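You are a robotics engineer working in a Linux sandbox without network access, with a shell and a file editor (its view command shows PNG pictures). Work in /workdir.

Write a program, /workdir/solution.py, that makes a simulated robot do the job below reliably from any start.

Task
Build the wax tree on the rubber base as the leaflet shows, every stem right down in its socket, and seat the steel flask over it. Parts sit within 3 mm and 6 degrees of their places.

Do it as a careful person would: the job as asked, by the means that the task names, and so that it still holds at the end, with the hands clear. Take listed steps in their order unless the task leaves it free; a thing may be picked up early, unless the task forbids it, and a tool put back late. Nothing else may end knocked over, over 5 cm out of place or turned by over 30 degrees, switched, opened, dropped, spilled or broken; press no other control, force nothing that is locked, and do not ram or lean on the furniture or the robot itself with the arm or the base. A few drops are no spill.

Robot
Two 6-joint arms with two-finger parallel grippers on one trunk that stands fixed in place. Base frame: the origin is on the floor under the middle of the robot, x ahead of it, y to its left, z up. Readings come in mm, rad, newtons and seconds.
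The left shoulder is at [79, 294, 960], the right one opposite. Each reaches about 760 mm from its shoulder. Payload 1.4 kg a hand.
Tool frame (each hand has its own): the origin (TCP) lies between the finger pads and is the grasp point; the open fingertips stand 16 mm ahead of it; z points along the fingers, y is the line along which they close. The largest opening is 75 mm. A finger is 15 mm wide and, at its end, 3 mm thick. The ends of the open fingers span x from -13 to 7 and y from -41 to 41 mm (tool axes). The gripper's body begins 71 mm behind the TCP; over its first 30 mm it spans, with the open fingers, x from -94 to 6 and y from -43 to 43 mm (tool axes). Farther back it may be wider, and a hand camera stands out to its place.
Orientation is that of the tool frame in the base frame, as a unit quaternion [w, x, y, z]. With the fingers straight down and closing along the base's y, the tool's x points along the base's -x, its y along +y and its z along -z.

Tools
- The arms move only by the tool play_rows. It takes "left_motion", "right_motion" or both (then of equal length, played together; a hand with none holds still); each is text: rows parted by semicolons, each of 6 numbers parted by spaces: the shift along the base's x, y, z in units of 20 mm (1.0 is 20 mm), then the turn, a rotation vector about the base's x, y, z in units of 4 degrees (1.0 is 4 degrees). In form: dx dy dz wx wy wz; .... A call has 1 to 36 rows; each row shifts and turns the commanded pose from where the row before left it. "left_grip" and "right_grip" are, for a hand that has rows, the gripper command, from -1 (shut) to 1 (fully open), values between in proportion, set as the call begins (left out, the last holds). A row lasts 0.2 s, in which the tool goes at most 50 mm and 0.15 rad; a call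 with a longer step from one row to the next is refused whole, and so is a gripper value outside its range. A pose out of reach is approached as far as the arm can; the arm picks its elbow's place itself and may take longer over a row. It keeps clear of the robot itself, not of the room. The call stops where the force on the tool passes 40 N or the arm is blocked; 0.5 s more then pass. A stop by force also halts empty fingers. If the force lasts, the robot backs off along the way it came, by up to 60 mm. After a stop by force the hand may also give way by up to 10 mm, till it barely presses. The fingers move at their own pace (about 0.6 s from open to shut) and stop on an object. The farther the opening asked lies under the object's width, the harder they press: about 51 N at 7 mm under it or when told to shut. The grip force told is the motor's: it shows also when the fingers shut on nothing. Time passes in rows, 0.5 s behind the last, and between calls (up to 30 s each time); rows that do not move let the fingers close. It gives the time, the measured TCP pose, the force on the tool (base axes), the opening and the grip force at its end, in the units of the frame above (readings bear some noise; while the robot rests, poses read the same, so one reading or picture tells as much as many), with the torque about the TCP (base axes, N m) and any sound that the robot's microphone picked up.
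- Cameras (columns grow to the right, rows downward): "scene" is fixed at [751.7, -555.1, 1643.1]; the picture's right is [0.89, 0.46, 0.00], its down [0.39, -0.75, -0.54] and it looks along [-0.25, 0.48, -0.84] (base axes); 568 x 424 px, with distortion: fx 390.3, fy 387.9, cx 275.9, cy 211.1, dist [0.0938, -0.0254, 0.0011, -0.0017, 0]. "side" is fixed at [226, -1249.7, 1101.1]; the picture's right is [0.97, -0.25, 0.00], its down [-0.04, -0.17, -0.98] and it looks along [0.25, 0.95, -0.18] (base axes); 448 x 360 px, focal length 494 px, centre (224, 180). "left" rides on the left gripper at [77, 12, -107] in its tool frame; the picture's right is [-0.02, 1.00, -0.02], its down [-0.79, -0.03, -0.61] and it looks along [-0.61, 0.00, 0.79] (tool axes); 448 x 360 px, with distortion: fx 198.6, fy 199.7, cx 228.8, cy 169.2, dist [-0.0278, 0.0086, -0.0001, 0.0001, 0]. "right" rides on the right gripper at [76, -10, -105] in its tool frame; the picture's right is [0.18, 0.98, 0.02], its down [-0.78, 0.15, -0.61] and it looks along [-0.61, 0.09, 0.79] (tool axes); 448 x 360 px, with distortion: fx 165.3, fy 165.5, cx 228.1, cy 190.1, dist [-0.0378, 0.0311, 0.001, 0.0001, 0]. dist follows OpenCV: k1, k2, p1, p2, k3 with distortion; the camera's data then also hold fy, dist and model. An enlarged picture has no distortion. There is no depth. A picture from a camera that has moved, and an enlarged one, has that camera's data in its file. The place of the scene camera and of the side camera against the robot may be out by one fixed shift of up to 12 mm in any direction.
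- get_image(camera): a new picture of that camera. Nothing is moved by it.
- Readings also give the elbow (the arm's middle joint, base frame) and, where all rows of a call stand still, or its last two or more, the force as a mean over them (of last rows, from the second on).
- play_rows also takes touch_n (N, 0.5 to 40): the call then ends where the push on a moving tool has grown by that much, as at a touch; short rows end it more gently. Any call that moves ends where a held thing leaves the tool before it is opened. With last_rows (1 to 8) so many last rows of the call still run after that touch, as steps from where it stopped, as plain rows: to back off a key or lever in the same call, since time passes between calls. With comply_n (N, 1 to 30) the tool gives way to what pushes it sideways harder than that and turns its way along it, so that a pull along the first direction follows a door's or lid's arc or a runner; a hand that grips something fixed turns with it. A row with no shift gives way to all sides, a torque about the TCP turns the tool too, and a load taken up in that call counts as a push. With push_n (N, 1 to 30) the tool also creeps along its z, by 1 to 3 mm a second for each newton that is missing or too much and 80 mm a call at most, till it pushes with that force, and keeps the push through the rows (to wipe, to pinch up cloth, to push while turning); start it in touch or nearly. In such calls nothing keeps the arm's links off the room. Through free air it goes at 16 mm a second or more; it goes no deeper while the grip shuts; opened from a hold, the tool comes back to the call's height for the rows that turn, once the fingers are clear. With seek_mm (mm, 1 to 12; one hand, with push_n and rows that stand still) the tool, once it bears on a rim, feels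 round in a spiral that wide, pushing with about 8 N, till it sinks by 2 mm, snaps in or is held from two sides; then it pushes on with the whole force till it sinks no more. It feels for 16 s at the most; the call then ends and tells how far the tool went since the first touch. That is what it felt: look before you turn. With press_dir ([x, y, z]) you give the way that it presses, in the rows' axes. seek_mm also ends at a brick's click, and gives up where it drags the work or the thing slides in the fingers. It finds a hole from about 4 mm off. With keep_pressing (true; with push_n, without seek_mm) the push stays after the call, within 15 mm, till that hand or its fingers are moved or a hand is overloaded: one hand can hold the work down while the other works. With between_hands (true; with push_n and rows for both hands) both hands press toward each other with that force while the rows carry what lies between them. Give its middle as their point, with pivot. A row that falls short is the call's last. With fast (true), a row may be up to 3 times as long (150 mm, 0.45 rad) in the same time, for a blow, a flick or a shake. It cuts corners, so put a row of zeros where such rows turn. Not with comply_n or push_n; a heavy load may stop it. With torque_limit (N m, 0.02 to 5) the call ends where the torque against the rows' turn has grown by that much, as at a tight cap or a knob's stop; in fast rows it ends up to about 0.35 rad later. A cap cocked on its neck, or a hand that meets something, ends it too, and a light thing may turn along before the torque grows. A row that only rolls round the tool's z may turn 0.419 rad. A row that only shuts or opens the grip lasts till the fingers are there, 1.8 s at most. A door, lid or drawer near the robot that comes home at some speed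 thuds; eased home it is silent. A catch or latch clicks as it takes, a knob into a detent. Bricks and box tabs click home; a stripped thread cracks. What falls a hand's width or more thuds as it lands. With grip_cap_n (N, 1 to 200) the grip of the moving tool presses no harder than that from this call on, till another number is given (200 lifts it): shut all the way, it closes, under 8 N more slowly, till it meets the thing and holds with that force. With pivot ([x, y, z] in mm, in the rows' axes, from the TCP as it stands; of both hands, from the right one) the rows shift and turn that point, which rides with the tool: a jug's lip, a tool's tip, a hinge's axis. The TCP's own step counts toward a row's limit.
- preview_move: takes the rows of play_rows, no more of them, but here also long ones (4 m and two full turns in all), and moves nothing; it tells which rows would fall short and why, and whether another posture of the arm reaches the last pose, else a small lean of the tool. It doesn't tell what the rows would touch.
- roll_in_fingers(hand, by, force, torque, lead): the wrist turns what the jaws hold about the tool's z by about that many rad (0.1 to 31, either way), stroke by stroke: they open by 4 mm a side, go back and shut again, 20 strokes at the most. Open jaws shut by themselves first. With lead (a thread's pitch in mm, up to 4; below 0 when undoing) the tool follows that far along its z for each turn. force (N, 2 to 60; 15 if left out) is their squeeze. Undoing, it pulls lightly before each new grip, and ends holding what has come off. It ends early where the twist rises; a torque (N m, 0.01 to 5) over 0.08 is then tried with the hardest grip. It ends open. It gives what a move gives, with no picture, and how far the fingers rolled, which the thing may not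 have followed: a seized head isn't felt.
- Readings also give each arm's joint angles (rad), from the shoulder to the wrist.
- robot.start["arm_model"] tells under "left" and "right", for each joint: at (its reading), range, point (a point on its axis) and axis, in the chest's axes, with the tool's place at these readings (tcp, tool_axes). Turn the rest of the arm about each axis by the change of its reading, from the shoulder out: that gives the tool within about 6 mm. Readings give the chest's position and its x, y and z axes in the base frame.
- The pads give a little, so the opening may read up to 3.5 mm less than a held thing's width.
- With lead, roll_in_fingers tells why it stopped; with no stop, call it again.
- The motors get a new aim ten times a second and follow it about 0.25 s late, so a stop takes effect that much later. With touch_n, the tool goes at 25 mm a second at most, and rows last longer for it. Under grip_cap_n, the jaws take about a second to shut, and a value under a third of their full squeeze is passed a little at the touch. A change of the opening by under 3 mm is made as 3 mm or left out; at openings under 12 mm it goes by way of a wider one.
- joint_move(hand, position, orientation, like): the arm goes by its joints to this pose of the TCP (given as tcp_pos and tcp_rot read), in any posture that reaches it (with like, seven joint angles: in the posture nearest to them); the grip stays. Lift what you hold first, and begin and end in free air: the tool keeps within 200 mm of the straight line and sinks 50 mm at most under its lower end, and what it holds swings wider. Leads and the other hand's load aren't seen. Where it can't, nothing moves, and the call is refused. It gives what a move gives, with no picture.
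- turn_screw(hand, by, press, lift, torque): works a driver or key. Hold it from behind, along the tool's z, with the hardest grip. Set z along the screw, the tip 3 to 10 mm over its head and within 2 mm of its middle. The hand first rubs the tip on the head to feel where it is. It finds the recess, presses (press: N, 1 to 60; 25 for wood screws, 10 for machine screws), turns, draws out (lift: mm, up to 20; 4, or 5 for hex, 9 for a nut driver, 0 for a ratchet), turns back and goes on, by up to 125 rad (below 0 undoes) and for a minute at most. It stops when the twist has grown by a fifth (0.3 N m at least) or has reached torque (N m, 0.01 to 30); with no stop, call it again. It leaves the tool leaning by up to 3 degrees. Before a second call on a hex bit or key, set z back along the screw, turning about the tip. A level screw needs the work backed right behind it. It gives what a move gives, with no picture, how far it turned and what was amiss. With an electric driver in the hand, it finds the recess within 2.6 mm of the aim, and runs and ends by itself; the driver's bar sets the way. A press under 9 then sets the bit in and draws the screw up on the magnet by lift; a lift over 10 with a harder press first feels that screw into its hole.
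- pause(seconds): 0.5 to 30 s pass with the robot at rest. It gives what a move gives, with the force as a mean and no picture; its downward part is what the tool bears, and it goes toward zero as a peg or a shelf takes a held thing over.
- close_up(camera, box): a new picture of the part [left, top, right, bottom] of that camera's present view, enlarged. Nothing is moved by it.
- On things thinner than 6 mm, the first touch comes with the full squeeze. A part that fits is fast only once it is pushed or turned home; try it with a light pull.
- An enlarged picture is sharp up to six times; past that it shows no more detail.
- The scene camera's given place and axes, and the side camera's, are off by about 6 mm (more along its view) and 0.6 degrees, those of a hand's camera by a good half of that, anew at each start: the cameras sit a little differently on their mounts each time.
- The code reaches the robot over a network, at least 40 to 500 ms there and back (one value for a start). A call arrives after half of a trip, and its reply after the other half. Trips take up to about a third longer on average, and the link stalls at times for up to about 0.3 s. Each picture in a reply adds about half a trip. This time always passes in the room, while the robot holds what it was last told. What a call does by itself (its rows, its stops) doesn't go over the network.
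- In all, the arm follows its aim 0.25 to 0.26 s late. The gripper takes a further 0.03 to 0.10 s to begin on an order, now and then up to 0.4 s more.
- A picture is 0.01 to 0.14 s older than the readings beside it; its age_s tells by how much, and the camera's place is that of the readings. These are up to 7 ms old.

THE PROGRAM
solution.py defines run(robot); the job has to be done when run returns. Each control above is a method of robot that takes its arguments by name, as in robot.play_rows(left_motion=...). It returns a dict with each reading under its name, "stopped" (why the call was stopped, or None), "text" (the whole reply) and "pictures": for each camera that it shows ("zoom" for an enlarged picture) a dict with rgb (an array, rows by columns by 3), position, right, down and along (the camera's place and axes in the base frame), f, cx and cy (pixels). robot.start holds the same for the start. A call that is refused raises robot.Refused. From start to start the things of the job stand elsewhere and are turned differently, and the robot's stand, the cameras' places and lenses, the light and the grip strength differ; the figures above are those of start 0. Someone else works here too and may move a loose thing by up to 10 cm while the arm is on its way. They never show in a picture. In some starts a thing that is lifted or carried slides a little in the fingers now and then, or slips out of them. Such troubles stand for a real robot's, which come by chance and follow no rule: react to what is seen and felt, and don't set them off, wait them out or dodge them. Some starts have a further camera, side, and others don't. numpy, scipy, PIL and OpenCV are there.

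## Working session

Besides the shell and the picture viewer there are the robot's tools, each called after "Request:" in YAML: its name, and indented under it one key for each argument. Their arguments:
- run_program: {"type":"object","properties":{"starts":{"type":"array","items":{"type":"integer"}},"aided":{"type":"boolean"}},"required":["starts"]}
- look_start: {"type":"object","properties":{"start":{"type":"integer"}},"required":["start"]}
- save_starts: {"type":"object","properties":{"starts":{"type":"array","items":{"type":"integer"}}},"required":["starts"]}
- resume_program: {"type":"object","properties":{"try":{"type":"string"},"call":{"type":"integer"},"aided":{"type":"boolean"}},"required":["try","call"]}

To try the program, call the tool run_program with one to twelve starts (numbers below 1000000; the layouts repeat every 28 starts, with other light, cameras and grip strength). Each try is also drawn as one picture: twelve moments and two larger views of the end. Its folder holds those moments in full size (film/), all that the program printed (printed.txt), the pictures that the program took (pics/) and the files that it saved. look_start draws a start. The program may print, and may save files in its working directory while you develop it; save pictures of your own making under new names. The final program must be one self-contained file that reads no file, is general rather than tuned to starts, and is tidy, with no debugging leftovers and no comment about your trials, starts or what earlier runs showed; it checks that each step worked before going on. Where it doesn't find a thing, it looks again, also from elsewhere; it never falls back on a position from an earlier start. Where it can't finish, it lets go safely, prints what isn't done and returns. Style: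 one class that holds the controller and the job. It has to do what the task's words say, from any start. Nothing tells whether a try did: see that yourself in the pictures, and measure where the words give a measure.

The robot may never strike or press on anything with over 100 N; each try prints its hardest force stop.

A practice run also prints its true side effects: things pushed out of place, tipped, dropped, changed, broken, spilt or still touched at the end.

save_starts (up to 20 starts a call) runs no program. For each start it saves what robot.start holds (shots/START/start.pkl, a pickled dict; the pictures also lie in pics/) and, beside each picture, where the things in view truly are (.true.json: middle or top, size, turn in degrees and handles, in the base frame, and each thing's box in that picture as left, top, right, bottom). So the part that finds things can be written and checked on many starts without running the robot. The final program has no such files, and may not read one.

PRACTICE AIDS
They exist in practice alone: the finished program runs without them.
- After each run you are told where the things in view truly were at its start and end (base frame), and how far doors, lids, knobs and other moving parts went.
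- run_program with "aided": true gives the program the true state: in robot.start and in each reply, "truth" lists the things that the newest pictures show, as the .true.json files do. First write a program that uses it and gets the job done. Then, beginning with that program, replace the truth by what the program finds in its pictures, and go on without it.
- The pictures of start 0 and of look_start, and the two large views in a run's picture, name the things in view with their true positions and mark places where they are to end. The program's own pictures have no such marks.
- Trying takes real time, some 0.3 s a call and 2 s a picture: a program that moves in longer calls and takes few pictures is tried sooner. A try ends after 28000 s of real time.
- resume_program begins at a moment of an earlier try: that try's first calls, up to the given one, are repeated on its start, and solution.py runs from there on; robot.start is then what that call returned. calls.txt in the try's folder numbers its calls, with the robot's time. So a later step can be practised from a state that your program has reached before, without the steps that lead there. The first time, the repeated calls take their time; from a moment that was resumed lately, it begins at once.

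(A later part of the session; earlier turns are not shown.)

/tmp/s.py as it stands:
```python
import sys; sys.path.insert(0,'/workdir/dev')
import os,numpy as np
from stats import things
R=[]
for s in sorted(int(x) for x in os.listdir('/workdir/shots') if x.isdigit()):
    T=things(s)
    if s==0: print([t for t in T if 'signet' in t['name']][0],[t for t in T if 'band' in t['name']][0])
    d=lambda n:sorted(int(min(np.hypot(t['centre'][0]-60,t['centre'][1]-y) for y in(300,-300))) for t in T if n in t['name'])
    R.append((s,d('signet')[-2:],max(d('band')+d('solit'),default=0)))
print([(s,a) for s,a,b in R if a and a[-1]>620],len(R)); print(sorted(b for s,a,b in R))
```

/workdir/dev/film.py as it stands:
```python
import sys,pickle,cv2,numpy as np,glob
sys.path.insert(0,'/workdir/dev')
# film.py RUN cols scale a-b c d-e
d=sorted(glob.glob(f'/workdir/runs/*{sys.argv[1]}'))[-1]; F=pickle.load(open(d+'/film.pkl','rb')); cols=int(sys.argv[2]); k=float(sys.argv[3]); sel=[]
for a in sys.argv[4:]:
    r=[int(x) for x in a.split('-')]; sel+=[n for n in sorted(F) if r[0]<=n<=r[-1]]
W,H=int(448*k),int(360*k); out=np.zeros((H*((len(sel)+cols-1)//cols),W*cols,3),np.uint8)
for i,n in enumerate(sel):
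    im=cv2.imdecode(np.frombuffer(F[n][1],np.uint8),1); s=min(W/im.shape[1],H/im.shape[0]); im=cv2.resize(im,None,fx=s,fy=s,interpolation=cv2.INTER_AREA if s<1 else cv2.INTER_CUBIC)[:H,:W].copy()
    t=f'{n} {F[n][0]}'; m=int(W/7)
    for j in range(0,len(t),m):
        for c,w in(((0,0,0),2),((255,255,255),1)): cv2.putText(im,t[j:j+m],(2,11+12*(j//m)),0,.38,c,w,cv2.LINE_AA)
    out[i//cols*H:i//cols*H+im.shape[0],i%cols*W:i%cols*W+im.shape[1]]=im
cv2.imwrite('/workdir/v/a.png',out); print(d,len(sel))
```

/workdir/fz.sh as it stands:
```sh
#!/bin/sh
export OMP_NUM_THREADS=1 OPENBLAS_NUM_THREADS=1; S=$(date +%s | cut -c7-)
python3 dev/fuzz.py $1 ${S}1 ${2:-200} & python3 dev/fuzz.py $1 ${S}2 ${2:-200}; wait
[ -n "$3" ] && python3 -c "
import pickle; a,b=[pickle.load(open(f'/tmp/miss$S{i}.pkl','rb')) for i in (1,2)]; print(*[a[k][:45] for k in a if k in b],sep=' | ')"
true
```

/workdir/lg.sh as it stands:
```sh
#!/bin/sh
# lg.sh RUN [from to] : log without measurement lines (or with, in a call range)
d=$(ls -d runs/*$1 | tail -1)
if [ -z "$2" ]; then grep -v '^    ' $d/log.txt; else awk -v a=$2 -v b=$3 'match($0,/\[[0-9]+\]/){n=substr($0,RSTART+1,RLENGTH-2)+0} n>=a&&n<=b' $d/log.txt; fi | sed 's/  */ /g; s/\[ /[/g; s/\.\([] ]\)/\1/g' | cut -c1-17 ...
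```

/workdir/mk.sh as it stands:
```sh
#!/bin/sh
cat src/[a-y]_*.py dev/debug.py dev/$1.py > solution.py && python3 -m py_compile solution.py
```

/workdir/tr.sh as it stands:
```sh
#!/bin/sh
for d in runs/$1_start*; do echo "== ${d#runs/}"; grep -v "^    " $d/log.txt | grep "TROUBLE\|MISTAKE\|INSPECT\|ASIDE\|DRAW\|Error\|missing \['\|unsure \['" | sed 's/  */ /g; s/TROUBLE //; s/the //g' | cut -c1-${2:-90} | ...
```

```bash
cd /workdir && sed -n 1,59p src/g_move.py
```

```text
    # ------------------------------------------------------------ keeping clear

    def body(self, arm):
        return bulk(arm, arm.q, 0, arm.width)

    def is_laden(self, arm):
        """Whether an arm carries something that makes it sag and has to stay upright."""
        return bool(arm.load) and arm.load.kind in BULKY

    def obstacles(self, *but):
        """Points on all that stands on the bench, part by part."""
        return [self.surface(thing) for thing in self.known(*but, *[arm.load for arm in self.arms])]

    def headroom(self, points):
        """Height of points over the bench and the holders."""
        tops = self.clutter[cells(points)]
        return points[..., 2] - self.bench.T[2, 3] - np.where(tops < LEVELS[2], tops, RACK_HEIGHT)

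    def dip(self, points, radii=0):
        """How deep each set of points reaches into room where something might stand. Few things are tall, so it counts less high up."""
        height = points[..., 2] - self.bench.T[2, 3]
        return ((self.clutter[cells(points)] + radii - height) * np.minimum(np.exp(1 - height / 90), 1)).max(-1, initial=0)

    def clearance(self, body, obstacles, rival=None):
        """For each posture of an arm: its distance from what is known, and how deep it dips into what is not."""
        hand = hand_studs(body)
        room = np.minimum((self.headroom(hand) + GRAZE).min(1), (self.headroom(body.balls) - body.radii).min(1) - 3)
        room = np.minimum(room, trunk_distance(body))
        if rival:
            room = np.minimum(room, arms_distance(body, rival))
            obstacles = obstacles + list(hand_studs(rival))
        for points in obstacles:
            middle = points.mean(0)
            near = hand_distance(body, [middle])[:, 0] < np.linalg.norm(points - middle, axis=1).max() + np.where(room > 0, 30, -np.inf)
            room[near] = np.minimum(room[near], hand_distance(body, points, near).min(1))
        if obstacles:
            room = np.minimum(room, arm_distance(body, np.vstack(obstacles)) - 5)
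        return room, np.maximum(self.dip(hand[:, GRAZE == 0]), self.dip(body.balls, body.radii))

    def route(self, arm, q, rival=None):
        """A clear path to a posture, or None. If no plain way is clear, ways that swerve at random are tried."""
        obstacles, best = self.obstacles(), (np.inf, None)
        nearest = KDTree(np.vstack(obstacles + (list(hand_studs(rival)) if rival else []) + [np.zeros(3)]))
        for swerve, height, drawn_in in itertools.product(np.linspace(0, 0.3, 1 if self.is_laden(arm) else 10), (0, 70, 120, 180, 250, 330), (0, 90, 250)):
            if drawn_in and best[0] < 25 or swerve and best[0] < np.inf:
                continue
            vias = [raised(arm, end + self.random.normal(0, swerve, 6), self.bench.T[2, 3] + height, drawn_in) for end in (arm.goal, q)]
            path = eased_path(arm, [arm.goal, *vias, q], TRAVEL_PACE)
            body = bulk(arm, path, arm.width, arm.width)
            room, dip = self.clearance(body, obstacles, rival)
            low = apply(body.T @ arm.load.T, arm.load.kind.studs) if arm.load else apply(body.T, [16 * Z])
            if arm.load:
                room = np.minimum(room, np.minimum(nearest.query(low, distance_upper_bound=60)[0] - (18 if self.is_laden(arm) else 4), self.headroom(low)).min(1))
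            dip = np.maximum(dip, self.dip(low))
            cost = 0.1 * len(path) + np.sum(np.maximum(1 - room / 28, 0) ** 2) * 8 + dip.sum() / 15
            if room[-1] < -1.5 and not height + drawn_in + swerve: log("  END", room[-1].round(1), self.clearance(body, [])[0][-1].round(1), self.clearance(body, obstacles)[0][-1].round(1), rival and arms_distance(body, rival)[-1].round(1))  # DEV
            if room.min() > min(8, room[0] - 1.5, max(room[-1], -14 * self.is_laden(arm)) - 1.5) and cost < best[0]:
                best = cost, path
        return best[1]
```

```bash
cd /workdir && free -m | head -2 && ./fz.sh 050 240 2>&1 | cut -c1-200 | tail -12
```

```text
               total        used        free      shared  buff/cache   available
Mem:            3983         355        3247          13         625        3627
Traceback (most recent call last):
  File "/workdir/dev/fuzz.py", line 32, in <module>
    D=R.choice(glob.glob(f'/workdir/runs/{sys.argv[1]}_start*')); ST,TAPE=pickle.load(open(D+'/tape.pkl','rb')); PICS={k:v for k,v in picmap(D).items() if TAPE[k-1][0]=='close_up'}; Stub.start=ST
                                                                                      ~~~~^^^^^^^^^^^^^^^^^^^^
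FileNotFoundError: [Errno 2] No such file or directory: '/workdir/runs/050_start103/tape.pkl'
Traceback (most recent call last):
  File "/workdir/dev/fuzz.py", line 32, in <module>
    D=R.choice(glob.glob(f'/workdir/runs/{sys.argv[1]}_start*')); ST,TAPE=pickle.load(open(D+'/tape.pkl','rb')); PICS={k:v for k,v in picmap(D).items() if TAPE[k-1][0]=='close_up'}; Stub.start=ST
                                                                                      ~~~~^^^^^^^^^^^^^^^^^^^^
FileNotFoundError: [Errno 2] No such file or directory: '/workdir/runs/050_start103/tape.pkl'
```

```bash
cd /workdir && sed -n 1,60p dev/fuzz.py | cut -c1-220; ls runs/056_start2/pics | wc -l; ls runs/050_start92/pics 2>/dev/null | wc -l
```

```text
# fuzz.py BATCH seed seconds: dev build on a kinematic stub with random sightings/stops; reports crashes and lines never run
import sys,os,glob,pickle,cv2,re,numpy as np,collections
sys.path.insert(0,'/workdir/dev'); from crop import picmap
os.makedirs(f'/tmp/fz{sys.argv[2]}',exist_ok=True); os.chdir(f'/tmp/fz{sys.argv[2]}')
SRC=''.join(open(f).read() for f in sorted(glob.glob('/workdir/src/[a-y]_*.py'))+['/workdir/dev/debug.py']); open('s.py','w').write(SRC); exec(compile(SRC,'s.py','exec'))
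R=np.random.default_rng(int(sys.argv[2])); MAXFAIL=99; HIT=set(); M=sys.monitoring; M.use_tool_id(1,'c'); M.register_callback(1,M.events.LINE,lambda c,l:(HIT.add(l) if c.co_filename=='s.py' else 0,M.DISABLE)[1]); M.set_e
class Done(Exception): pass
class Refused(Exception): pass
class Stub:
    Refused=Refused; n=0
    def reply(s,stop=None):
        s.n+=1; r={'stopped':stop}
        for a in b.arms: r|={f'{a.name}_tcp_pos':a.sent[:3,3],f'{a.name}_tcp_rot':np.roll(Rotation.from_matrix(a.sent[:3,:3]).as_quat(),1),f'{a.name}_gripper_width':a.width,f'{a.name}_gripper_force':0,f'{a.name}_ft_force
        return r
    def play_rows(s,**k):
        for a in b.arms:
            g=k.get(a.name+'_grip')
            if g is not None: a.width=(g+1)*37.5 if 'grip_cap_n' not in k else a.grip.width*(R.random()>P)
        return s.reply('force' if R.random()<P/6 else None)
    def pause(s,**k): return s.reply()
    joint_move=pause
    def close_up(s,**k):
        s.n+=1; n=R.choice(list(PICS)); return {'pictures':{'zoom':TAPE[n-1][2]['pictures']['zoom']|{'rgb':cv2.imread(PICS[n])[...,::-1].copy()}}}
class F(Dbg):
    def track(s,v,t): t.proof=0; return True if R.random()>P else super().track(v,t)
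    def read_hole(s,c): return R.random()>P or super().read_hole(c)
    def checkpoint(s):
        s.steps_left-=1
        if s.steps_left<0: raise Done
t0=time.time(); errs=collections.Counter(); n=0
while time.time()-t0<float(sys.argv[3]):
    D=R.choice(glob.glob(f'/workdir/runs/{sys.argv[1]}_start*')); ST,TAPE=pickle.load(open(D+'/tape.pkl','rb')); PICS={k:v for k,v in picmap(D).items() if TAPE[k-1][0]=='close_up'}; Stub.start=ST
    b=F(Stub()); ck=R.choice(os.listdir(D+'/ck')); load_state(b,open(f'{D}/ck/{ck}','rb').read()); b.steps_left=5; P=R.choice([.03,.2,.6]); n+=1
    try:
        try: b.build()
        except Done: pass
        with contextlib.redirect_stdout(None): b.finish()
    except Exception: errs[''.join(traceback.format_exc().splitlines(True)[-4:])]+=1
print(n,'episodes'); [print(c,e) for e,c in errs.items()]
L=SRC.split('\n'); a,z=[next(i for i,l in enumerate(L) if l.startswith(s)) for s in ('class WaxTree','def run(')]
pickle.dump({i+1:L[i].strip()[:70] for i in range(a,z) if i+1 not in HIT and re.match(r' {8,}(self\.|return|raise|[a-z_., ]+ [+]?= |if |for )',L[i])},open(f'/tmp/miss{sys.argv[2]}.pkl','wb'))
700
0
```

```bash
cd /workdir && ./fz.sh 056 200 2>&1 | cut -c1-200 | tail -12; ./mk.sh x6; rm -rf src_057; cp -r src src_057; (nohup sh -c 'while true; do free -m | awk "/Mem/{print \$7}"; sleep 20; done' > /tmp/mem.txt 2>&1 &)
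```

```text
4 episodes
2 episodes
```

Request:
run_program:
  starts: [112,113,114,115,129,130,131,136,137,138,152]

```text
start 112: the program ran to its end; ended at 1924 s after 1147 calls; force stops 0; side effects: none; picture: runs/057_start112/film.png
truly, at the start (base frame, mm): rubber sprue base middle [458.0, 19.0, 744.0], turned -106.0 degrees; square wax sprue middle [542.0, -74.0, 801.0], turned 93.0 degrees; wax sprue hub middle [531.0, -158.0, 750.0], turned 113.0 degrees; signet ring pattern middle [249.0, 382.0, 736.0], turned 129.0 degrees; signet ring pattern middle [417.0, 430.0, 738.0], turned 3.0 degrees; signet ring pattern middle [333.0, 99.0, 736.0], turned 76.0 degrees; signet ring pattern middle [341.0, -24.0, 736.0], turned -8.0 degrees; wax sprue hub middle [341.0, -138.0, 750.0], turned -5.0 degrees; wide band pattern middle [297.0, 285.0, 757.0], turned -68.0 degrees; wide band pattern middle [309.0, 243.0, 757.0], turned 44.0 degrees; wide band pattern middle [321.0, 201.0, 757.0], turned 176.0 degrees; wide band pattern middle [333.0, 158.0, 757.0], turned -156.0 degrees; wax sprue hub middle [457.0, -334.0, 750.0], turned 121.0 degrees; solitaire pattern middle [347.0, 299.0, 758.0], turned 48.0 degrees; solitaire pattern middle [359.0, 257.0, 758.0], turned 117.0 degrees; solitaire pattern middle [371.0, 215.0, 758.0], turned -77.0 degrees
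truly, at the end (base frame, mm): rubber sprue base middle [390.0, 35.0, 744.0], turned -135.0 degrees; square wax sprue middle [390.0, 35.0, 799.0], turned 135.0 degrees; wax sprue hub middle [390.0, 35.0, 772.0], turned 135.0 degrees; signet ring pattern middle [406.0, 19.0, 776.0], turned 135.0 degrees; signet ring pattern middle [406.0, 51.0, 776.0], turned 45.0 degrees; signet ring pattern middle [373.0, 19.0, 776.0], turned -135.0 degrees; signet ring pattern middle [374.0, 51.0, 776.0], turned 135.0 degrees; wax sprue hub middle [390.0, 35.0, 805.0], turned -45.0 degrees; wide band pattern middle [374.0, 20.0, 809.0], turned -135.0 degrees; wide band pattern middle [405.0, 51.0, 809.0], turned 45.0 degrees; wide band pattern middle [374.0, 51.0, 809.0], turned 135.0 degrees; wide band pattern middle [405.0, 20.0, 809.0], turned 135.0 degrees; wax sprue hub middle [390.0, 35.0, 839.0], turned 136.0 degrees; solitaire pattern middle [375.0, 19.0, 843.0], turned -134.0 degrees; solitaire pattern middle [374.0, 51.0, 843.0], turned 136.0 degrees; solitaire pattern middle [405.0, 51.0, 843.0], turned 46.0 degrees
The tree is built and the flask is seated.
seated 17 calls 1147 time 2353 wait 1828 peak 276 MB

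start 113: the program ran to its end; ended at 1754 s after 992 calls; force stops 0; side effects: none; picture: runs/057_start113/film.png
truly, at the start (base frame, mm): rubber sprue base middle [414.0, -59.0, 751.0], turned 90.0 degrees; square wax sprue middle [543.0, -147.0, 808.0], turned 130.0 degrees; wax sprue hub middle [264.0, -209.0, 757.0], turned -169.0 degrees; signet ring pattern middle [346.0, 114.0, 743.0], turned -33.0 degrees; signet ring pattern middle [268.0, -64.0, 743.0], turned 159.0 degrees; signet ring pattern middle [330.0, 184.0, 743.0], turned -87.0 degrees; signet ring pattern middle [256.0, 124.0, 743.0], turned -91.0 degrees; wax sprue hub middle [563.0, 9.0, 757.0], turned 32.0 degrees; wide band pattern middle [508.0, 177.0, 764.0], turned -25.0 degrees; wide band pattern middle [459.0, 194.0, 764.0], turned 6.0 degrees; wide band pattern middle [444.0, 153.0, 764.0], turned 168.0 degrees; wide band pattern middle [538.0, 260.0, 764.0], turned 94.0 degrees; wax sprue hub middle [343.0, -194.0, 757.0], turned 5.0 degrees; solitaire pattern middle [474.0, 236.0, 765.0], turned -85.0 degrees; solitaire pattern middle [523.0, 218.0, 765.0], turned 24.0 degrees; solitaire pattern middle [489.0, 277.0, 765.0], turned 118.0 degrees
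truly, at the end (base frame, mm): rubber sprue base middle [340.0, -4.0, 751.0], turned 43.0 degrees; square wax sprue middle [340.0, -4.0, 806.0], turned 132.0 degrees; wax sprue hub middle [340.0, -4.0, 779.0], turned -138.0 degrees; signet ring pattern middle [357.0, 11.0, 784.0], turned -138.0 degrees; signet ring pattern middle [323.0, -19.0, 784.0], turned 42.0 degrees; signet ring pattern middle [325.0, 13.0, 784.0], turned 132.0 degrees; signet ring pattern middle [355.0, -21.0, 784.0], turned 132.0 degrees; wax sprue hub middle [340.0, -4.0, 813.0], turned 42.0 degrees; wide band pattern middle [355.0, -20.0, 816.0], turned -48.0 degrees; wide band pattern middle [324.0, -18.0, 816.0], turned -138.0 degrees; wide band pattern middle [356.0, 11.0, 816.0], turned -138.0 degrees; wide band pattern middle [325.0, 12.0, 816.0], turned -48.0 degrees; wax sprue hub middle [340.0, -4.0, 847.0], turned 42.0 degrees; solitaire pattern middle [325.0, 13.0, 851.0], turned -48.0 degrees; solitaire pattern middle [355.0, -20.0, 851.0], turned -48.0 degrees; solitaire pattern middle [357.0, 11.0, 851.0], turned -138.0 degrees
The tree is built and the flask is seated.
seated 17 calls 992 time 2202 wait 1752 peak 278 MB

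start 114: the program ran to its end; ended at 2274 s after 1264 calls; force stops 0; side effects: none; picture: runs/057_start114/film.png
truly, at the start (base frame, mm): rubber sprue base middle [491.0, -58.0, 753.0], turned 44.0 degrees; square wax sprue middle [620.0, -249.0, 811.0], turned -108.0 degrees; wax sprue hub middle [649.0, 3.0, 759.0], turned -36.0 degrees; signet ring pattern middle [397.0, 306.0, 746.0], turned 160.0 degrees; signet ring pattern middle [590.0, 218.0, 746.0], turned 3.0 degrees; signet ring pattern middle [687.0, 103.0, 746.0], turned 0.0 degrees; signet ring pattern middle [476.0, 301.0, 746.0], turned 61.0 degrees; wax sprue hub middle [507.0, -260.0, 759.0], turned 47.0 degrees; wide band pattern middle [487.0, 152.0, 767.0], turned -27.0 degrees; wide band pattern middle [536.0, 104.0, 767.0], turned -125.0 degrees; wide band pattern middle [484.0, 108.0, 767.0], turned 62.0 degrees; wide band pattern middle [481.0, 64.0, 767.0], turned -96.0 degrees; wax sprue hub middle [493.0, -410.0, 759.0], turned 162.0 degrees; solitaire pattern middle [543.0, 191.0, 767.0], turned -100.0 degrees; solitaire pattern middle [539.0, 148.0, 767.0], turned -82.0 degrees; solitaire pattern middle [491.0, 196.0, 767.0], turned 102.0 degrees
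truly, at the end (base frame, mm): rubber sprue base middle [387.0, -39.0, 753.0], turned 48.0 degrees; square wax sprue middle [387.0, -39.0, 809.0], turned -42.0 degrees; wax sprue hub middle [387.0, -39.0, 849.0], turned -42.0 degrees; signet ring pattern middle [403.0, -55.0, 786.0], turned -42.0 degrees; wax sprue hub middle [386.0, -39.0, 781.0], turned 48.0 degrees; wide band pattern middle [403.0, -54.0, 819.0], turned -42.0 degrees; wide band pattern middle [372.0, -56.0, 819.0], turned 48.0 degrees; wide band pattern middle [370.0, -25.0, 819.0], turned 138.0 degrees; wide band pattern middle [401.0, -23.0, 819.0], turned 48.0 degrees; wax sprue hub middle [386.0, -39.0, 815.0], turned -132.0 degrees; solitaire pattern middle [370.0, -24.0, 853.0], turned -42.0 degrees; solitaire pattern middle [402.0, -23.0, 853.0], turned -132.0 degrees; solitaire pattern middle [403.0, -54.0, 853.0], turned -42.0 degrees; steel casting flask middle [386.0, -40.0, 823.0], turned -98.0 degrees; blue plug middle [289.0, 416.0, 748.0], turned -126.0 degrees; red plug middle [302.0, 527.0, 748.0], turned 62.0 degrees
The tree is built and the flask is seated.
seated 17 calls 1264 time 2922 wait 2414 peak 267 MB

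start 115: the program ran to its end; ended at 1927 s after 1130 calls; force stops 0; side effects: none; picture: runs/057_start115/film.png
truly, at the start (base frame, mm): rubber sprue base middle [406.0, 30.0, 743.0], turned 48.0 degrees; square wax sprue middle [607.0, 24.0, 800.0], turned -162.0 degrees; wax sprue hub middle [449.0, -194.0, 749.0], turned 88.0 degrees; signet ring pattern middle [590.0, 439.0, 735.0], turned 106.0 degrees; signet ring pattern middle [552.0, 125.0, 735.0], turned 33.0 degrees; signet ring pattern middle [601.0, 159.0, 735.0], turned -17.0 degrees; signet ring pattern middle [529.0, 48.0, 735.0], turned 85.0 degrees; wax sprue hub middle [474.0, -98.0, 749.0], turned 91.0 degrees; wide band pattern middle [357.0, 384.0, 756.0], turned -77.0 degrees; wide band pattern middle [380.0, 347.0, 756.0], turned -68.0 degrees; wide band pattern middle [471.0, 299.0, 756.0], turned -23.0 degrees; wide band pattern middle [426.0, 272.0, 756.0], turned -130.0 degrees; wax sprue hub middle [365.0, -75.0, 749.0], turned 19.0 degrees; solitaire pattern middle [402.0, 412.0, 757.0], turned -141.0 degrees; solitaire pattern middle [425.0, 374.0, 757.0], turned -5.0 degrees; solitaire pattern middle [448.0, 337.0, 757.0], turned -22.0 degrees
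truly, at the end (base frame, mm): rubber sprue base middle [404.0, 28.0, 743.0], turned 47.0 degrees; square wax sprue middle [405.0, 28.0, 798.0], turned -132.0 degrees; wax sprue hub middle [405.0, 28.0, 839.0], turned 48.0 degrees; signet ring pattern middle [388.0, 43.0, 776.0], turned 137.0 degrees; signet ring pattern middle [389.0, 11.0, 776.0], turned 47.0 degrees; signet ring pattern middle [421.0, 12.0, 776.0], turned -43.0 degrees; signet ring pattern middle [420.0, 45.0, 776.0], turned -133.0 degrees; wax sprue hub middle [405.0, 28.0, 771.0], turned 137.0 degrees; wide band pattern middle [389.0, 43.0, 808.0], turned -43.0 degrees; wide band pattern middle [420.0, 44.0, 808.0], turned 47.0 degrees; wide band pattern middle [421.0, 13.0, 808.0], turned -43.0 degrees; wide band pattern middle [390.0, 12.0, 808.0], turned 47.0 degrees; wax sprue hub middle [405.0, 28.0, 805.0], turned 47.0 degrees; solitaire pattern middle [421.0, 13.0, 843.0], turned 138.0 degrees; solitaire pattern middle [390.0, 12.0, 843.0], turned -132.0 degrees; solitaire pattern middle [419.0, 45.0, 843.0], turned 48.0 degrees
The tree is built and the flask is seated.
seated 17 calls 1130 time 2465 wait 2002 peak 270 MB

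start 129: the program ran to its end; ended at 2056 s after 1006 calls; force stops 0; side effects: none; picture: runs/057_start129/film.png
truly, at the start (base frame, mm): rubber sprue base middle [544.0, -108.0, 744.0], turned -101.0 degrees; square wax sprue middle [477.0, -247.0, 801.0], turned 146.0 degrees; wax sprue hub middle [460.0, -376.0, 750.0], turned 57.0 degrees; signet ring pattern middle [615.0, 78.0, 736.0], turned 62.0 degrees; signet ring pattern middle [443.0, -113.0, 736.0], turned 22.0 degrees; signet ring pattern middle [672.0, 255.0, 736.0], turned 139.0 degrees; signet ring pattern middle [547.0, -3.0, 736.0], turned -70.0 degrees; wax sprue hub middle [376.0, -210.0, 750.0], turned 114.0 degrees; wide band pattern middle [470.0, 160.0, 757.0], turned -31.0 degrees; wide band pattern middle [522.0, 204.0, 757.0], turned -71.0 degrees; wide band pattern middle [470.0, 116.0, 757.0], turned 121.0 degrees; wide band pattern middle [522.0, 160.0, 757.0], turned -1.0 degrees; wax sprue hub middle [371.0, -81.0, 750.0], turned 139.0 degrees; solitaire pattern middle [470.0, 204.0, 758.0], turned 96.0 degrees; solitaire pattern middle [470.0, 72.0, 758.0], turned 106.0 degrees; solitaire pattern middle [522.0, 116.0, 758.0], turned 16.0 degrees
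truly, at the end (base frame, mm): rubber sprue base middle [377.0, -28.0, 744.0], turned -49.0 degrees; square wax sprue middle [377.0, -28.0, 799.0], turned -139.0 degrees; wax sprue hub middle [377.0, -28.0, 839.0], turned 131.0 degrees; signet ring pattern middle [392.0, -45.0, 776.0], turned -49.0 degrees; signet ring pattern middle [360.0, -43.0, 776.0], turned 41.0 degrees; signet ring pattern middle [395.0, -13.0, 776.0], turned 41.0 degrees; wax sprue hub middle [377.0, -28.0, 772.0], turned 131.0 degrees; wide band pattern middle [394.0, -13.0, 809.0], turned 41.0 degrees; wide band pattern middle [363.0, -12.0, 809.0], turned -49.0 degrees; wide band pattern middle [392.0, -44.0, 809.0], turned 131.0 degrees; wide band pattern middle [361.0, -42.0, 809.0], turned -139.0 degrees; wax sprue hub middle [377.0, -28.0, 806.0], turned 131.0 degrees; solitaire pattern middle [363.0, -11.0, 844.0], turned 131.0 degrees; solitaire pattern middle [392.0, -45.0, 844.0], turned -49.0 degrees; solitaire pattern middle [394.0, -13.0, 844.0], turned 41.0 degrees; solitaire pattern middle [361.0, -43.0, 844.0], turned -139.0 degrees
The tree is built and the flask is seated.
seated 17 calls 1006 time 2523 wait 1970 peak 278 MB

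start 130: the program ran to its end; ended at 2700 s after 1509 calls; force stops 0; side effects: none; picture: runs/057_start130/film.png
truly, at the start (base frame, mm): rubber sprue base middle [499.0, -88.0, 743.0], turned 155.0 degrees; square wax sprue middle [614.0, -119.0, 801.0], turned 118.0 degrees; wax sprue hub middle [390.0, -207.0, 749.0], turned 123.0 degrees; signet ring pattern middle [564.0, 246.0, 736.0], turned 151.0 degrees; signet ring pattern middle [690.0, 43.0, 736.0], turned 145.0 degrees; signet ring pattern middle [514.0, -186.0, 736.0], turned -24.0 degrees; signet ring pattern middle [633.0, -18.0, 736.0], turned 139.0 degrees; wax sprue hub middle [644.0, -222.0, 749.0], turned -16.0 degrees; wide band pattern middle [541.0, 161.0, 757.0], turned -99.0 degrees; wide band pattern middle [522.0, 121.0, 757.0], turned -81.0 degrees; wide band pattern middle [504.0, 81.0, 757.0], turned -18.0 degrees; wide band pattern middle [457.0, 103.0, 757.0], turned 161.0 degrees; wax sprue hub middle [508.0, -282.0, 749.0], turned 167.0 degrees; solitaire pattern middle [559.0, 201.0, 758.0], turned 50.0 degrees; solitaire pattern middle [511.0, 223.0, 758.0], turned 177.0 degrees; solitaire pattern middle [493.0, 183.0, 758.0], turned -99.0 degrees
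truly, at the end (base frame, mm): rubber sprue base middle [412.0, 1.0, 743.0], turned 144.0 degrees; square wax sprue middle [412.0, 1.0, 799.0], turned 144.0 degrees; wax sprue hub middle [413.0, 1.0, 771.0], turned 144.0 degrees; signet ring pattern middle [426.0, 20.0, 776.0], turned 54.0 degrees; signet ring pattern middle [431.0, -12.0, 776.0], turned 144.0 degrees; signet ring pattern middle [394.0, 15.0, 776.0], turned 144.0 degrees; signet ring pattern middle [399.0, -17.0, 776.0], turned 54.0 degrees; wax sprue hub middle [413.0, 1.0, 839.0], turned 54.0 degrees; wide band pattern middle [400.0, -16.0, 809.0], turned 54.0 degrees; wide band pattern middle [425.0, 19.0, 809.0], turned 54.0 degrees; wide band pattern middle [395.0, 14.0, 809.0], turned -36.0 degrees; wide band pattern middle [430.0, -11.0, 809.0], turned 144.0 degrees; wax sprue hub middle [413.0, 1.0, 805.0], turned 144.0 degrees; solitaire pattern middle [425.0, 19.0, 843.0], turned 54.0 degrees; solitaire pattern middle [400.0, -17.0, 843.0], turned 54.0 degrees; solitaire pattern middle [395.0, 14.0, 843.0], turned -36.0 degrees
The tree is built and the flask is seated.
seated 17 calls 1509 time 3259 wait 2738 peak 308 MB

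start 131: the program ran to its end; ended at 1885 s after 1070 calls; force stops 1, the hardest at 40 N; side effects: none; picture: runs/057_start131/film.png
truly, at the start (base frame, mm): rubber sprue base middle [416.0, 64.0, 754.0], turned 19.0 degrees; square wax sprue middle [615.0, -126.0, 812.0], turned -158.0 degrees; wax sprue hub middle [382.0, -66.0, 760.0], turned -7.0 degrees; signet ring pattern middle [654.0, 126.0, 747.0], turned 58.0 degrees; signet ring pattern middle [573.0, 134.0, 747.0], turned 146.0 degrees; signet ring pattern middle [599.0, 289.0, 747.0], turned 125.0 degrees; signet ring pattern middle [269.0, -75.0, 747.0], turned -100.0 degrees; wax sprue hub middle [371.0, -267.0, 760.0], turned 57.0 degrees; wide band pattern middle [454.0, 319.0, 768.0], turned -67.0 degrees; wide band pattern middle [473.0, 219.0, 768.0], turned 69.0 degrees; wide band pattern middle [424.0, 237.0, 768.0], turned 34.0 degrees; wide band pattern middle [487.0, 260.0, 768.0], turned -157.0 degrees; wax sprue hub middle [534.0, -177.0, 760.0], turned 92.0 degrees; solitaire pattern middle [503.0, 302.0, 768.0], turned 25.0 degrees; solitaire pattern middle [458.0, 178.0, 768.0], turned 142.0 degrees; solitaire pattern middle [409.0, 195.0, 768.0], turned 18.0 degrees
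truly, at the end (base frame, mm): rubber sprue base middle [368.0, 52.0, 754.0], turned 44.0 degrees; square wax sprue middle [368.0, 52.0, 810.0], turned -136.0 degrees; wax sprue hub middle [368.0, 52.0, 816.0], turned -46.0 degrees; signet ring pattern middle [384.0, 35.0, 787.0], turned -46.0 degrees; signet ring pattern middle [385.0, 67.0, 787.0], turned -136.0 degrees; signet ring pattern middle [352.0, 36.0, 787.0], turned 44.0 degrees; signet ring pattern middle [352.0, 68.0, 787.0], turned 134.0 degrees; wax sprue hub middle [368.0, 52.0, 850.0], turned 134.0 degrees; wide band pattern middle [383.0, 36.0, 820.0], turned -46.0 degrees; wide band pattern middle [353.0, 67.0, 820.0], turned -46.0 degrees; wide band pattern middle [352.0, 37.0, 820.0], turned -136.0 degrees; wide band pattern middle [384.0, 67.0, 820.0], turned -136.0 degrees; wax sprue hub middle [368.0, 52.0, 782.0], turned 134.0 degrees; solitaire pattern middle [384.0, 67.0, 854.0], turned 44.0 degrees; solitaire pattern middle [352.0, 37.0, 854.0], turned 44.0 degrees; solitaire pattern middle [353.0, 68.0, 854.0], turned -46.0 degrees
The tree is built and the flask is seated.
seated 17 calls 1070 time 2393 wait 1909 peak 296 MB

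start 136: the program ran to its end; ended at 2030 s after 1169 calls; force stops 0; side effects: none; picture: runs/057_start136/film.png
truly, at the start (base frame, mm): rubber sprue base middle [480.0, -136.0, 744.0], turned -91.0 degrees; square wax sprue middle [362.0, -334.0, 801.0], turned 92.0 degrees; wax sprue hub middle [379.0, -74.0, 750.0], turned -30.0 degrees; signet ring pattern middle [340.0, 144.0, 736.0], turned -17.0 degrees; signet ring pattern middle [553.0, 203.0, 736.0], turned -20.0 degrees; signet ring pattern middle [615.0, 92.0, 736.0], turned -68.0 degrees; signet ring pattern middle [379.0, -190.0, 736.0], turned -2.0 degrees; wax sprue hub middle [301.0, -194.0, 750.0], turned 142.0 degrees; wide band pattern middle [503.0, -6.0, 757.0], turned 85.0 degrees; wide band pattern middle [501.0, 126.0, 757.0], turned -64.0 degrees; wide band pattern middle [450.0, 82.0, 757.0], turned 122.0 degrees; wide band pattern middle [450.0, 38.0, 757.0], turned 9.0 degrees; wax sprue hub middle [244.0, -46.0, 750.0], turned 130.0 degrees; solitaire pattern middle [451.0, -6.0, 758.0], turned 34.0 degrees; solitaire pattern middle [502.0, 82.0, 758.0], turned -124.0 degrees; solitaire pattern middle [502.0, 38.0, 758.0], turned -31.0 degrees
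truly, at the end (base frame, mm): rubber sprue base middle [479.0, -137.0, 744.0], turned -91.0 degrees; square wax sprue middle [479.0, -137.0, 799.0], turned -91.0 degrees; wax sprue hub middle [479.0, -137.0, 772.0], turned -91.0 degrees; signet ring pattern middle [478.0, -160.0, 777.0], turned -91.0 degrees; signet ring pattern middle [456.0, -137.0, 777.0], turned 179.0 degrees; signet ring pattern middle [502.0, -137.0, 777.0], turned -1.0 degrees; signet ring pattern middle [479.0, -114.0, 777.0], turned -91.0 degrees; wax sprue hub middle [479.0, -137.0, 806.0], turned 179.0 degrees; wide band pattern middle [457.0, -137.0, 809.0], turned 179.0 degrees; wide band pattern middle [480.0, -115.0, 809.0], turned -91.0 degrees; wide band pattern middle [501.0, -137.0, 809.0], turned -1.0 degrees; wide band pattern middle [479.0, -159.0, 809.0], turned -91.0 degrees; wax sprue hub middle [479.0, -137.0, 840.0], turned 89.0 degrees; solitaire pattern middle [479.0, -160.0, 844.0], turned -91.0 degrees; solitaire pattern middle [501.0, -138.0, 844.0], turned 179.0 degrees; solitaire pattern middle [457.0, -137.0, 844.0], turned -1.0 degrees
The tree is built and the flask is seated.
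seated 17 calls 1169 time 2481 wait 1985 peak 269 MB

start 137: the program ran to its end; ended at 2418 s after 1149 calls; force stops 0; side effects: none; picture: runs/057_start137/film.png
truly, at the start (base frame, mm): rubber sprue base middle [355.0, -221.0, 746.0], turned -30.0 degrees; square wax sprue middle [408.0, -343.0, 804.0], turned 123.0 degrees; wax sprue hub middle [498.0, -280.0, 752.0], turned -58.0 degrees; signet ring pattern middle [345.0, 199.0, 739.0], turned 90.0 degrees; signet ring pattern middle [489.0, -104.0, 739.0], turned -41.0 degrees; signet ring pattern middle [657.0, 42.0, 739.0], turned -63.0 degrees; signet ring pattern middle [501.0, -164.0, 739.0], turned -116.0 degrees; wax sprue hub middle [337.0, -44.0, 752.0], turned -2.0 degrees; wide band pattern middle [525.0, 41.0, 760.0], turned 113.0 degrees; wide band pattern middle [473.0, 43.0, 760.0], turned 157.0 degrees; wide band pattern middle [472.0, -1.0, 760.0], turned 136.0 degrees; wide band pattern middle [522.0, -47.0, 760.0], turned 79.0 degrees; wax sprue hub middle [265.0, -257.0, 752.0], turned 111.0 degrees; solitaire pattern middle [527.0, 85.0, 760.0], turned -145.0 degrees; solitaire pattern middle [524.0, -3.0, 760.0], turned 103.0 degrees; solitaire pattern middle [475.0, 87.0, 760.0], turned -104.0 degrees
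truly, at the end (base frame, mm): rubber sprue base middle [327.0, 45.0, 746.0], turned 136.0 degrees; square wax sprue middle [327.0, 45.0, 802.0], turned -134.0 degrees; wax sprue hub middle [327.0, 45.0, 774.0], turned 46.0 degrees; signet ring pattern middle [344.0, 29.0, 779.0], turned 136.0 degrees; signet ring pattern middle [311.0, 61.0, 779.0], turned 136.0 degrees; signet ring pattern middle [312.0, 28.0, 779.0], turned 46.0 degrees; signet ring pattern middle [343.0, 61.0, 779.0], turned -134.0 degrees; wax sprue hub middle [327.0, 45.0, 808.0], turned -44.0 degrees; wide band pattern middle [312.0, 29.0, 812.0], turned 46.0 degrees; wide band pattern middle [342.0, 60.0, 812.0], turned -134.0 degrees; wide band pattern middle [312.0, 60.0, 812.0], turned -44.0 degrees; wide band pattern middle [343.0, 29.0, 812.0], turned -44.0 degrees; wax sprue hub middle [328.0, 45.0, 842.0], turned 46.0 degrees; solitaire pattern middle [312.0, 29.0, 846.0], turned 46.0 degrees; solitaire pattern middle [344.0, 30.0, 846.0], turned -44.0 degrees; solitaire pattern middle [343.0, 61.0, 846.0], turned -134.0 degrees
The tree is built and the flask is seated.
seated 17 calls 1149 time 2813 wait 2322 peak 267 MB

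start 138: the program ran to its end; ended at 1866 s after 1103 calls; force stops 0; side effects: none; picture: runs/057_start138/film.png
truly, at the start (base frame, mm): rubber sprue base middle [442.0, -29.0, 743.0], turned 97.0 degrees; square wax sprue middle [462.0, -168.0, 800.0], turned 80.0 degrees; wax sprue hub middle [414.0, 75.0, 749.0], turned 180.0 degrees; signet ring pattern middle [582.0, 100.0, 735.0], turned -13.0 degrees; signet ring pattern middle [606.0, 196.0, 735.0], turned 46.0 degrees; signet ring pattern middle [361.0, 167.0, 735.0], turned 56.0 degrees; signet ring pattern middle [284.0, -154.0, 735.0], turned 114.0 degrees; wax sprue hub middle [279.0, -46.0, 749.0], turned 158.0 degrees; wide band pattern middle [449.0, 217.0, 756.0], turned -88.0 degrees; wide band pattern middle [499.0, 231.0, 756.0], turned -164.0 degrees; wide band pattern middle [437.0, 259.0, 756.0], turned -122.0 degrees; wide band pattern middle [461.0, 174.0, 756.0], turned 177.0 degrees; wax sprue hub middle [345.0, -206.0, 749.0], turned -157.0 degrees; solitaire pattern middle [474.0, 316.0, 757.0], turned 163.0 degrees; solitaire pattern middle [487.0, 274.0, 757.0], turned 83.0 degrees; solitaire pattern middle [424.0, 301.0, 757.0], turned 130.0 degrees
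truly, at the end (base frame, mm): rubber sprue base middle [354.0, 1.0, 743.0], turned 45.0 degrees; square wax sprue middle [353.0, 1.0, 798.0], turned 134.0 degrees; wax sprue hub middle [354.0, 1.0, 771.0], turned -135.0 degrees; signet ring pattern middle [370.0, 17.0, 776.0], turned -136.0 degrees; signet ring pattern middle [337.0, -15.0, 776.0], turned 45.0 degrees; signet ring pattern middle [338.0, 17.0, 776.0], turned -45.0 degrees; signet ring pattern middle [369.0, -15.0, 776.0], turned -45.0 degrees; wax sprue hub middle [353.0, 1.0, 839.0], turned -136.0 degrees; wide band pattern middle [338.0, 16.0, 808.0], turned -45.0 degrees; wide band pattern middle [369.0, -15.0, 808.0], turned 135.0 degrees; wide band pattern middle [369.0, 16.0, 808.0], turned -135.0 degrees; wide band pattern middle [338.0, -15.0, 808.0], turned 45.0 degrees; wax sprue hub middle [354.0, 1.0, 805.0], turned -135.0 degrees; solitaire pattern middle [337.0, -14.0, 843.0], turned 44.0 degrees; solitaire pattern middle [338.0, 17.0, 843.0], turned 134.0 degrees; solitaire pattern middle [369.0, -15.0, 843.0], turned 134.0 degrees
The tree is built and the flask is seated.
seated 17 calls 1103 time 2368 wait 1903 peak 269 MB

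start 152: the program ran to its end; ended at 1512 s after 981 calls; force stops 0; side effects: none; picture: runs/057_start152/film.png
truly, at the start (base frame, mm): rubber sprue base middle [565.0, -42.0, 757.0], turned 80.0 degrees; square wax sprue middle [718.0, 2.0, 815.0], turned -155.0 degrees; wax sprue hub middle [727.0, -134.0, 763.0], turned 170.0 degrees; signet ring pattern middle [800.0, 102.0, 750.0], turned -25.0 degrees; signet ring pattern middle [639.0, 59.0, 750.0], turned 124.0 degrees; signet ring pattern middle [471.0, 10.0, 765.0], turned -34.0 degrees; signet ring pattern middle [600.0, 338.0, 750.0], turned -162.0 degrees; wax sprue hub middle [783.0, -251.0, 763.0], turned -42.0 degrees; wide band pattern middle [445.0, 214.0, 771.0], turned -110.0 degrees; wide band pattern middle [457.0, 171.0, 771.0], turned 73.0 degrees; wide band pattern middle [495.0, 228.0, 771.0], turned -42.0 degrees; wide band pattern middle [519.0, 143.0, 771.0], turned 10.0 degrees; wax sprue hub middle [596.0, -200.0, 763.0], turned 16.0 degrees; solitaire pattern middle [469.0, 129.0, 771.0], turned -51.0 degrees; solitaire pattern middle [507.0, 186.0, 771.0], turned -108.0 degrees; solitaire pattern middle [481.0, 87.0, 771.0], turned 150.0 degrees
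truly, at the end (base frame, mm): rubber sprue base middle [511.0, -66.0, 757.0], turned 101.0 degrees; square wax sprue middle [511.0, -66.0, 813.0], turned -170.0 degrees; wax sprue hub middle [727.0, -134.0, 763.0], turned 170.0 degrees; signet ring pattern middle [804.0, 101.0, 750.0], turned -20.0 degrees; signet ring pattern middle [516.0, -88.0, 790.0], turned -80.0 degrees; signet ring pattern middle [508.0, -43.0, 790.0], turned 100.0 degrees; signet ring pattern middle [489.0, -70.0, 790.0], turned 10.0 degrees; wax sprue hub middle [783.0, -251.0, 763.0], turned -42.0 degrees; wide band pattern middle [445.0, 214.0, 771.0], turned -110.0 degrees; wide band pattern middle [457.0, 171.0, 771.0], turned 73.0 degrees; wide band pattern middle [495.0, 228.0, 771.0], turned -42.0 degrees; wide band pattern middle [519.0, 143.0, 771.0], turned 10.0 degrees; wax sprue hub middle [512.0, -66.0, 785.0], turned 10.0 degrees; solitaire pattern middle [469.0, 129.0, 771.0], turned -51.0 degrees; solitaire pattern middle [507.0, 186.0, 771.0], turned -108.0 degrees; solitaire pattern middle [481.0, 87.0, 771.0], turned 150.0 degrees
Not done (the signet ring did not follow the fingers). Not in place: flask, hub, hub, wide band, solitaire, wide band, solitaire, wide band, solitaire, signet ring, wide band, solitaire.
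KeyError: 'gave up'
seated 5 calls 981 time 1546 wait 1169 peak 300 MB
```

```bash
cd /workdir; pkill -f "while true; do free"; sort -n /tmp/mem.txt | head -1; ./tr.sh 057 56 | cut -c1-330; ./lg.sh 057_start152 | grep "^DRAW\|drawn" | cut -c1-140 | head -24
```

```text
1874
== 057_start112
missing [] unsure ['wide band'];INSPECT signet ring;MISTAKE wide band [170. 435. 757.] False;[427] no hand could take signet ring;INSPECT signet ring;[550] no hand could take signet ring;DRAW signet ring [236. 388. 736.] left 0.0 [-0.8 -0.6 0.;
== 057_start113

== 057_start114
[408] left hand did not get hold of signet ring;INSPECT signet ring;[496] no hand could take signet ring;DRAW signet ring [683. 90. 745.] left 0.0 [-0.7 -0.6 0.4;[504] signet ring is not where it was;INSPECT signet ring;[523] no hand could take signet ring;DRAW signet ring [702. 184. 745.] left 0.0 [ -0.8 0.1 0.;[578] signet rin
== 057_start115
INSPECT signet ring;[435] no hand could take signet ring;INSPECT solitaire;[937] no hand could take solitaire;DRAW solitaire [397. 413. 755.] left 0.0 [-0. 0.3 -1. -1;[974] solitaire stuck in rack;[988] a solitaire was missing;[1073] flask is not where it was;
== 057_start129
[138] base is not where it was;
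== 057_start130
[225] signet ring is not where it was;INSPECT signet ring;[487] no hand could take signet ring;DRAW signet ring [691. 25. 734.] left 0.0 [-1. 0.1 -0. 3;[507] signet ring is not where it was;INSPECT signet ring;[521] no hand could take signet ring;DRAW signet ring [677. 21. 734.] left 0.0 [ 0.8 -0.1 -0.;[542] signet ring is not w
== 057_start131
missing [] unsure ['flask'];[360] right arm was stopped: stopped in row 1 (right han;[441] left hand did not get hold of signet ring;[784] hub is not where it was;
== 057_start136
missing [] unsure ['flask'];INSPECT flask;[1096] no hand could take flask;
== 057_start137
[297] signet ring is not where it was;INSPECT signet ring;[448] no hand could take signet ring;DRAW signet ring [649. 39. 736.] left 0.0 [-0.1 -0.9 -0.;[1055] solitaire is not where it was;
== 057_start138
[449] signet ring is not where it was;
== 057_start152
MISTAKE hub [ 771. -237. 760.] False;INSPECT signet ring;[535] no hand could take signet ring;DRAW signet ring [788. 116. 747.] left 0.0 [-1. -0.1 0. ;[558] signet ring did not follow fingers;INSPECT signet ring;[563] no hand could take signet ring;DRAW signet ring [789. 116. 748.] left 0.0 [-1. -0.1 0. ;[615] signet ring did no
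DRAW signet ring [788 116 747] left 0.0 [-1 -0.1 0 2.8 -3.1 17.7] pitch 28 [-72 19 0]
 drawn [6.5 4.1 -0.7] [3 -2 -1]
DRAW signet ring [789 116 748] left 0.0 [-1 -0.1 0 2.8 -3.1 17.7] pitch 28 [-65 37 0]
 drawn [-0.1 1.1 -0.7] [2 -1 -2]
DRAW signet ring [788 114 748] left 0.0 [1 0.1 -0.3 2.8 3.2 17.7] pitch 30 [-65 37 0]
DRAW signet ring [801 114 745] left 0.0 [-1 -0 0.2 2.6 -1.2 25.7] pitch 28 [-75 0 0]
 drawn [1.5 1.5 -2.1] [3 -1 -1]
DRAW signet ring [793 110 747] left 0.0 [-1 -0 0.2 2.6 -1.2 25.7] pitch 27 [-65 37 0]
 drawn [1.6 1.6 1.1] [3 -2 -2]
DRAW signet ring [798 107 747] left 0.0 [-1 -0 0.2 2.6 -1.2 25.7] pitch 28 [-72 19 0]
 drawn [0.4 3.5 0.9] [3 -0 -3]
DRAW signet ring [799 106 746] left 0.0 [-1 -0 0.2 2.6 -1.2 25.7] pitch 27 [-75 0 0]
 drawn [-1.3 -0.4 0.8] [3 -1 -2]
DRAW signet ring [796 105 746] left 0.0 [-1 -0 0.2 2.6 -1.2 25.7] pitch 29 [-65 37 0]
 drawn [-1.5 0.3 -0.8] [5 -1 -2]
DRAW signet ring [798 106 745] left 0.0 [-1 -0 0.2 2.6 -1.2 25.7] pitch 26 [-72 19 0]
 drawn [1.8 5.2 -0.3] [3 -1 -2]
DRAW signet ring [800 106 745] left 0.0 [-1 -0 0.2 2.6 -1.2 25.7] pitch 27 [-75 0 0]
 drawn [-0.5 0 -0.5] [3 -1 -2]
```

```bash
cd /workdir && ./lg.sh 057_start152 535 665 | grep -v "^ \[" | grep -v "bearings\|ck \|costs" | cut -c1-110 | head -44; python3 dev/film.py 057_start152 4 0.65 546-552 598-606
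```

```text
TROUBLE [535] no hand could take the signet ring
DRAW signet ring [788 116 747] left 0.0 [-1 -0.1 0 2.8 -3.1 17.7] pitch 28 [-72 19 0]
 turn 3.06 23 3.23 1.36
 drawn [6.5 4.1 -0.7] [3 -2 -1]
SEARCH signet ring
TROUBLE [558] the signet ring did not follow the fingers
INSPECT signet ring
TROUBLE [563] no hand could take the signet ring
DRAW signet ring [789 116 748] left 0.0 [-1 -0.1 0 2.8 -3.1 17.7] pitch 28 [-65 37 0]
 turn 2.94 0 2.94 1.31
 drawn [-0.1 1.1 -0.7] [2 -1 -2]
SEARCH signet ring
TROUBLE [615] the signet ring did not follow the fingers
INSPECT signet ring
TROUBLE [620] no hand could take the signet ring
DRAW signet ring [788 114 748] left 0.0 [1 0.1 -0.3 2.8 3.2 17.7] pitch 30 [-65 37 0]
 turn 3.74 0 3.74 1.53
TROUBLE [645] the left arm does not reach that far
INSPECT signet ring
TROUBLE [657] no hand could take the signet ring
DRAW signet ring [801 114 745] left 0.0 [-1 -0 0.2 2.6 -1.2 25.7] pitch 28 [-75 0 0]
 turn 3.84 0 3.84 1.71
/workdir/runs/057_start152 6
```

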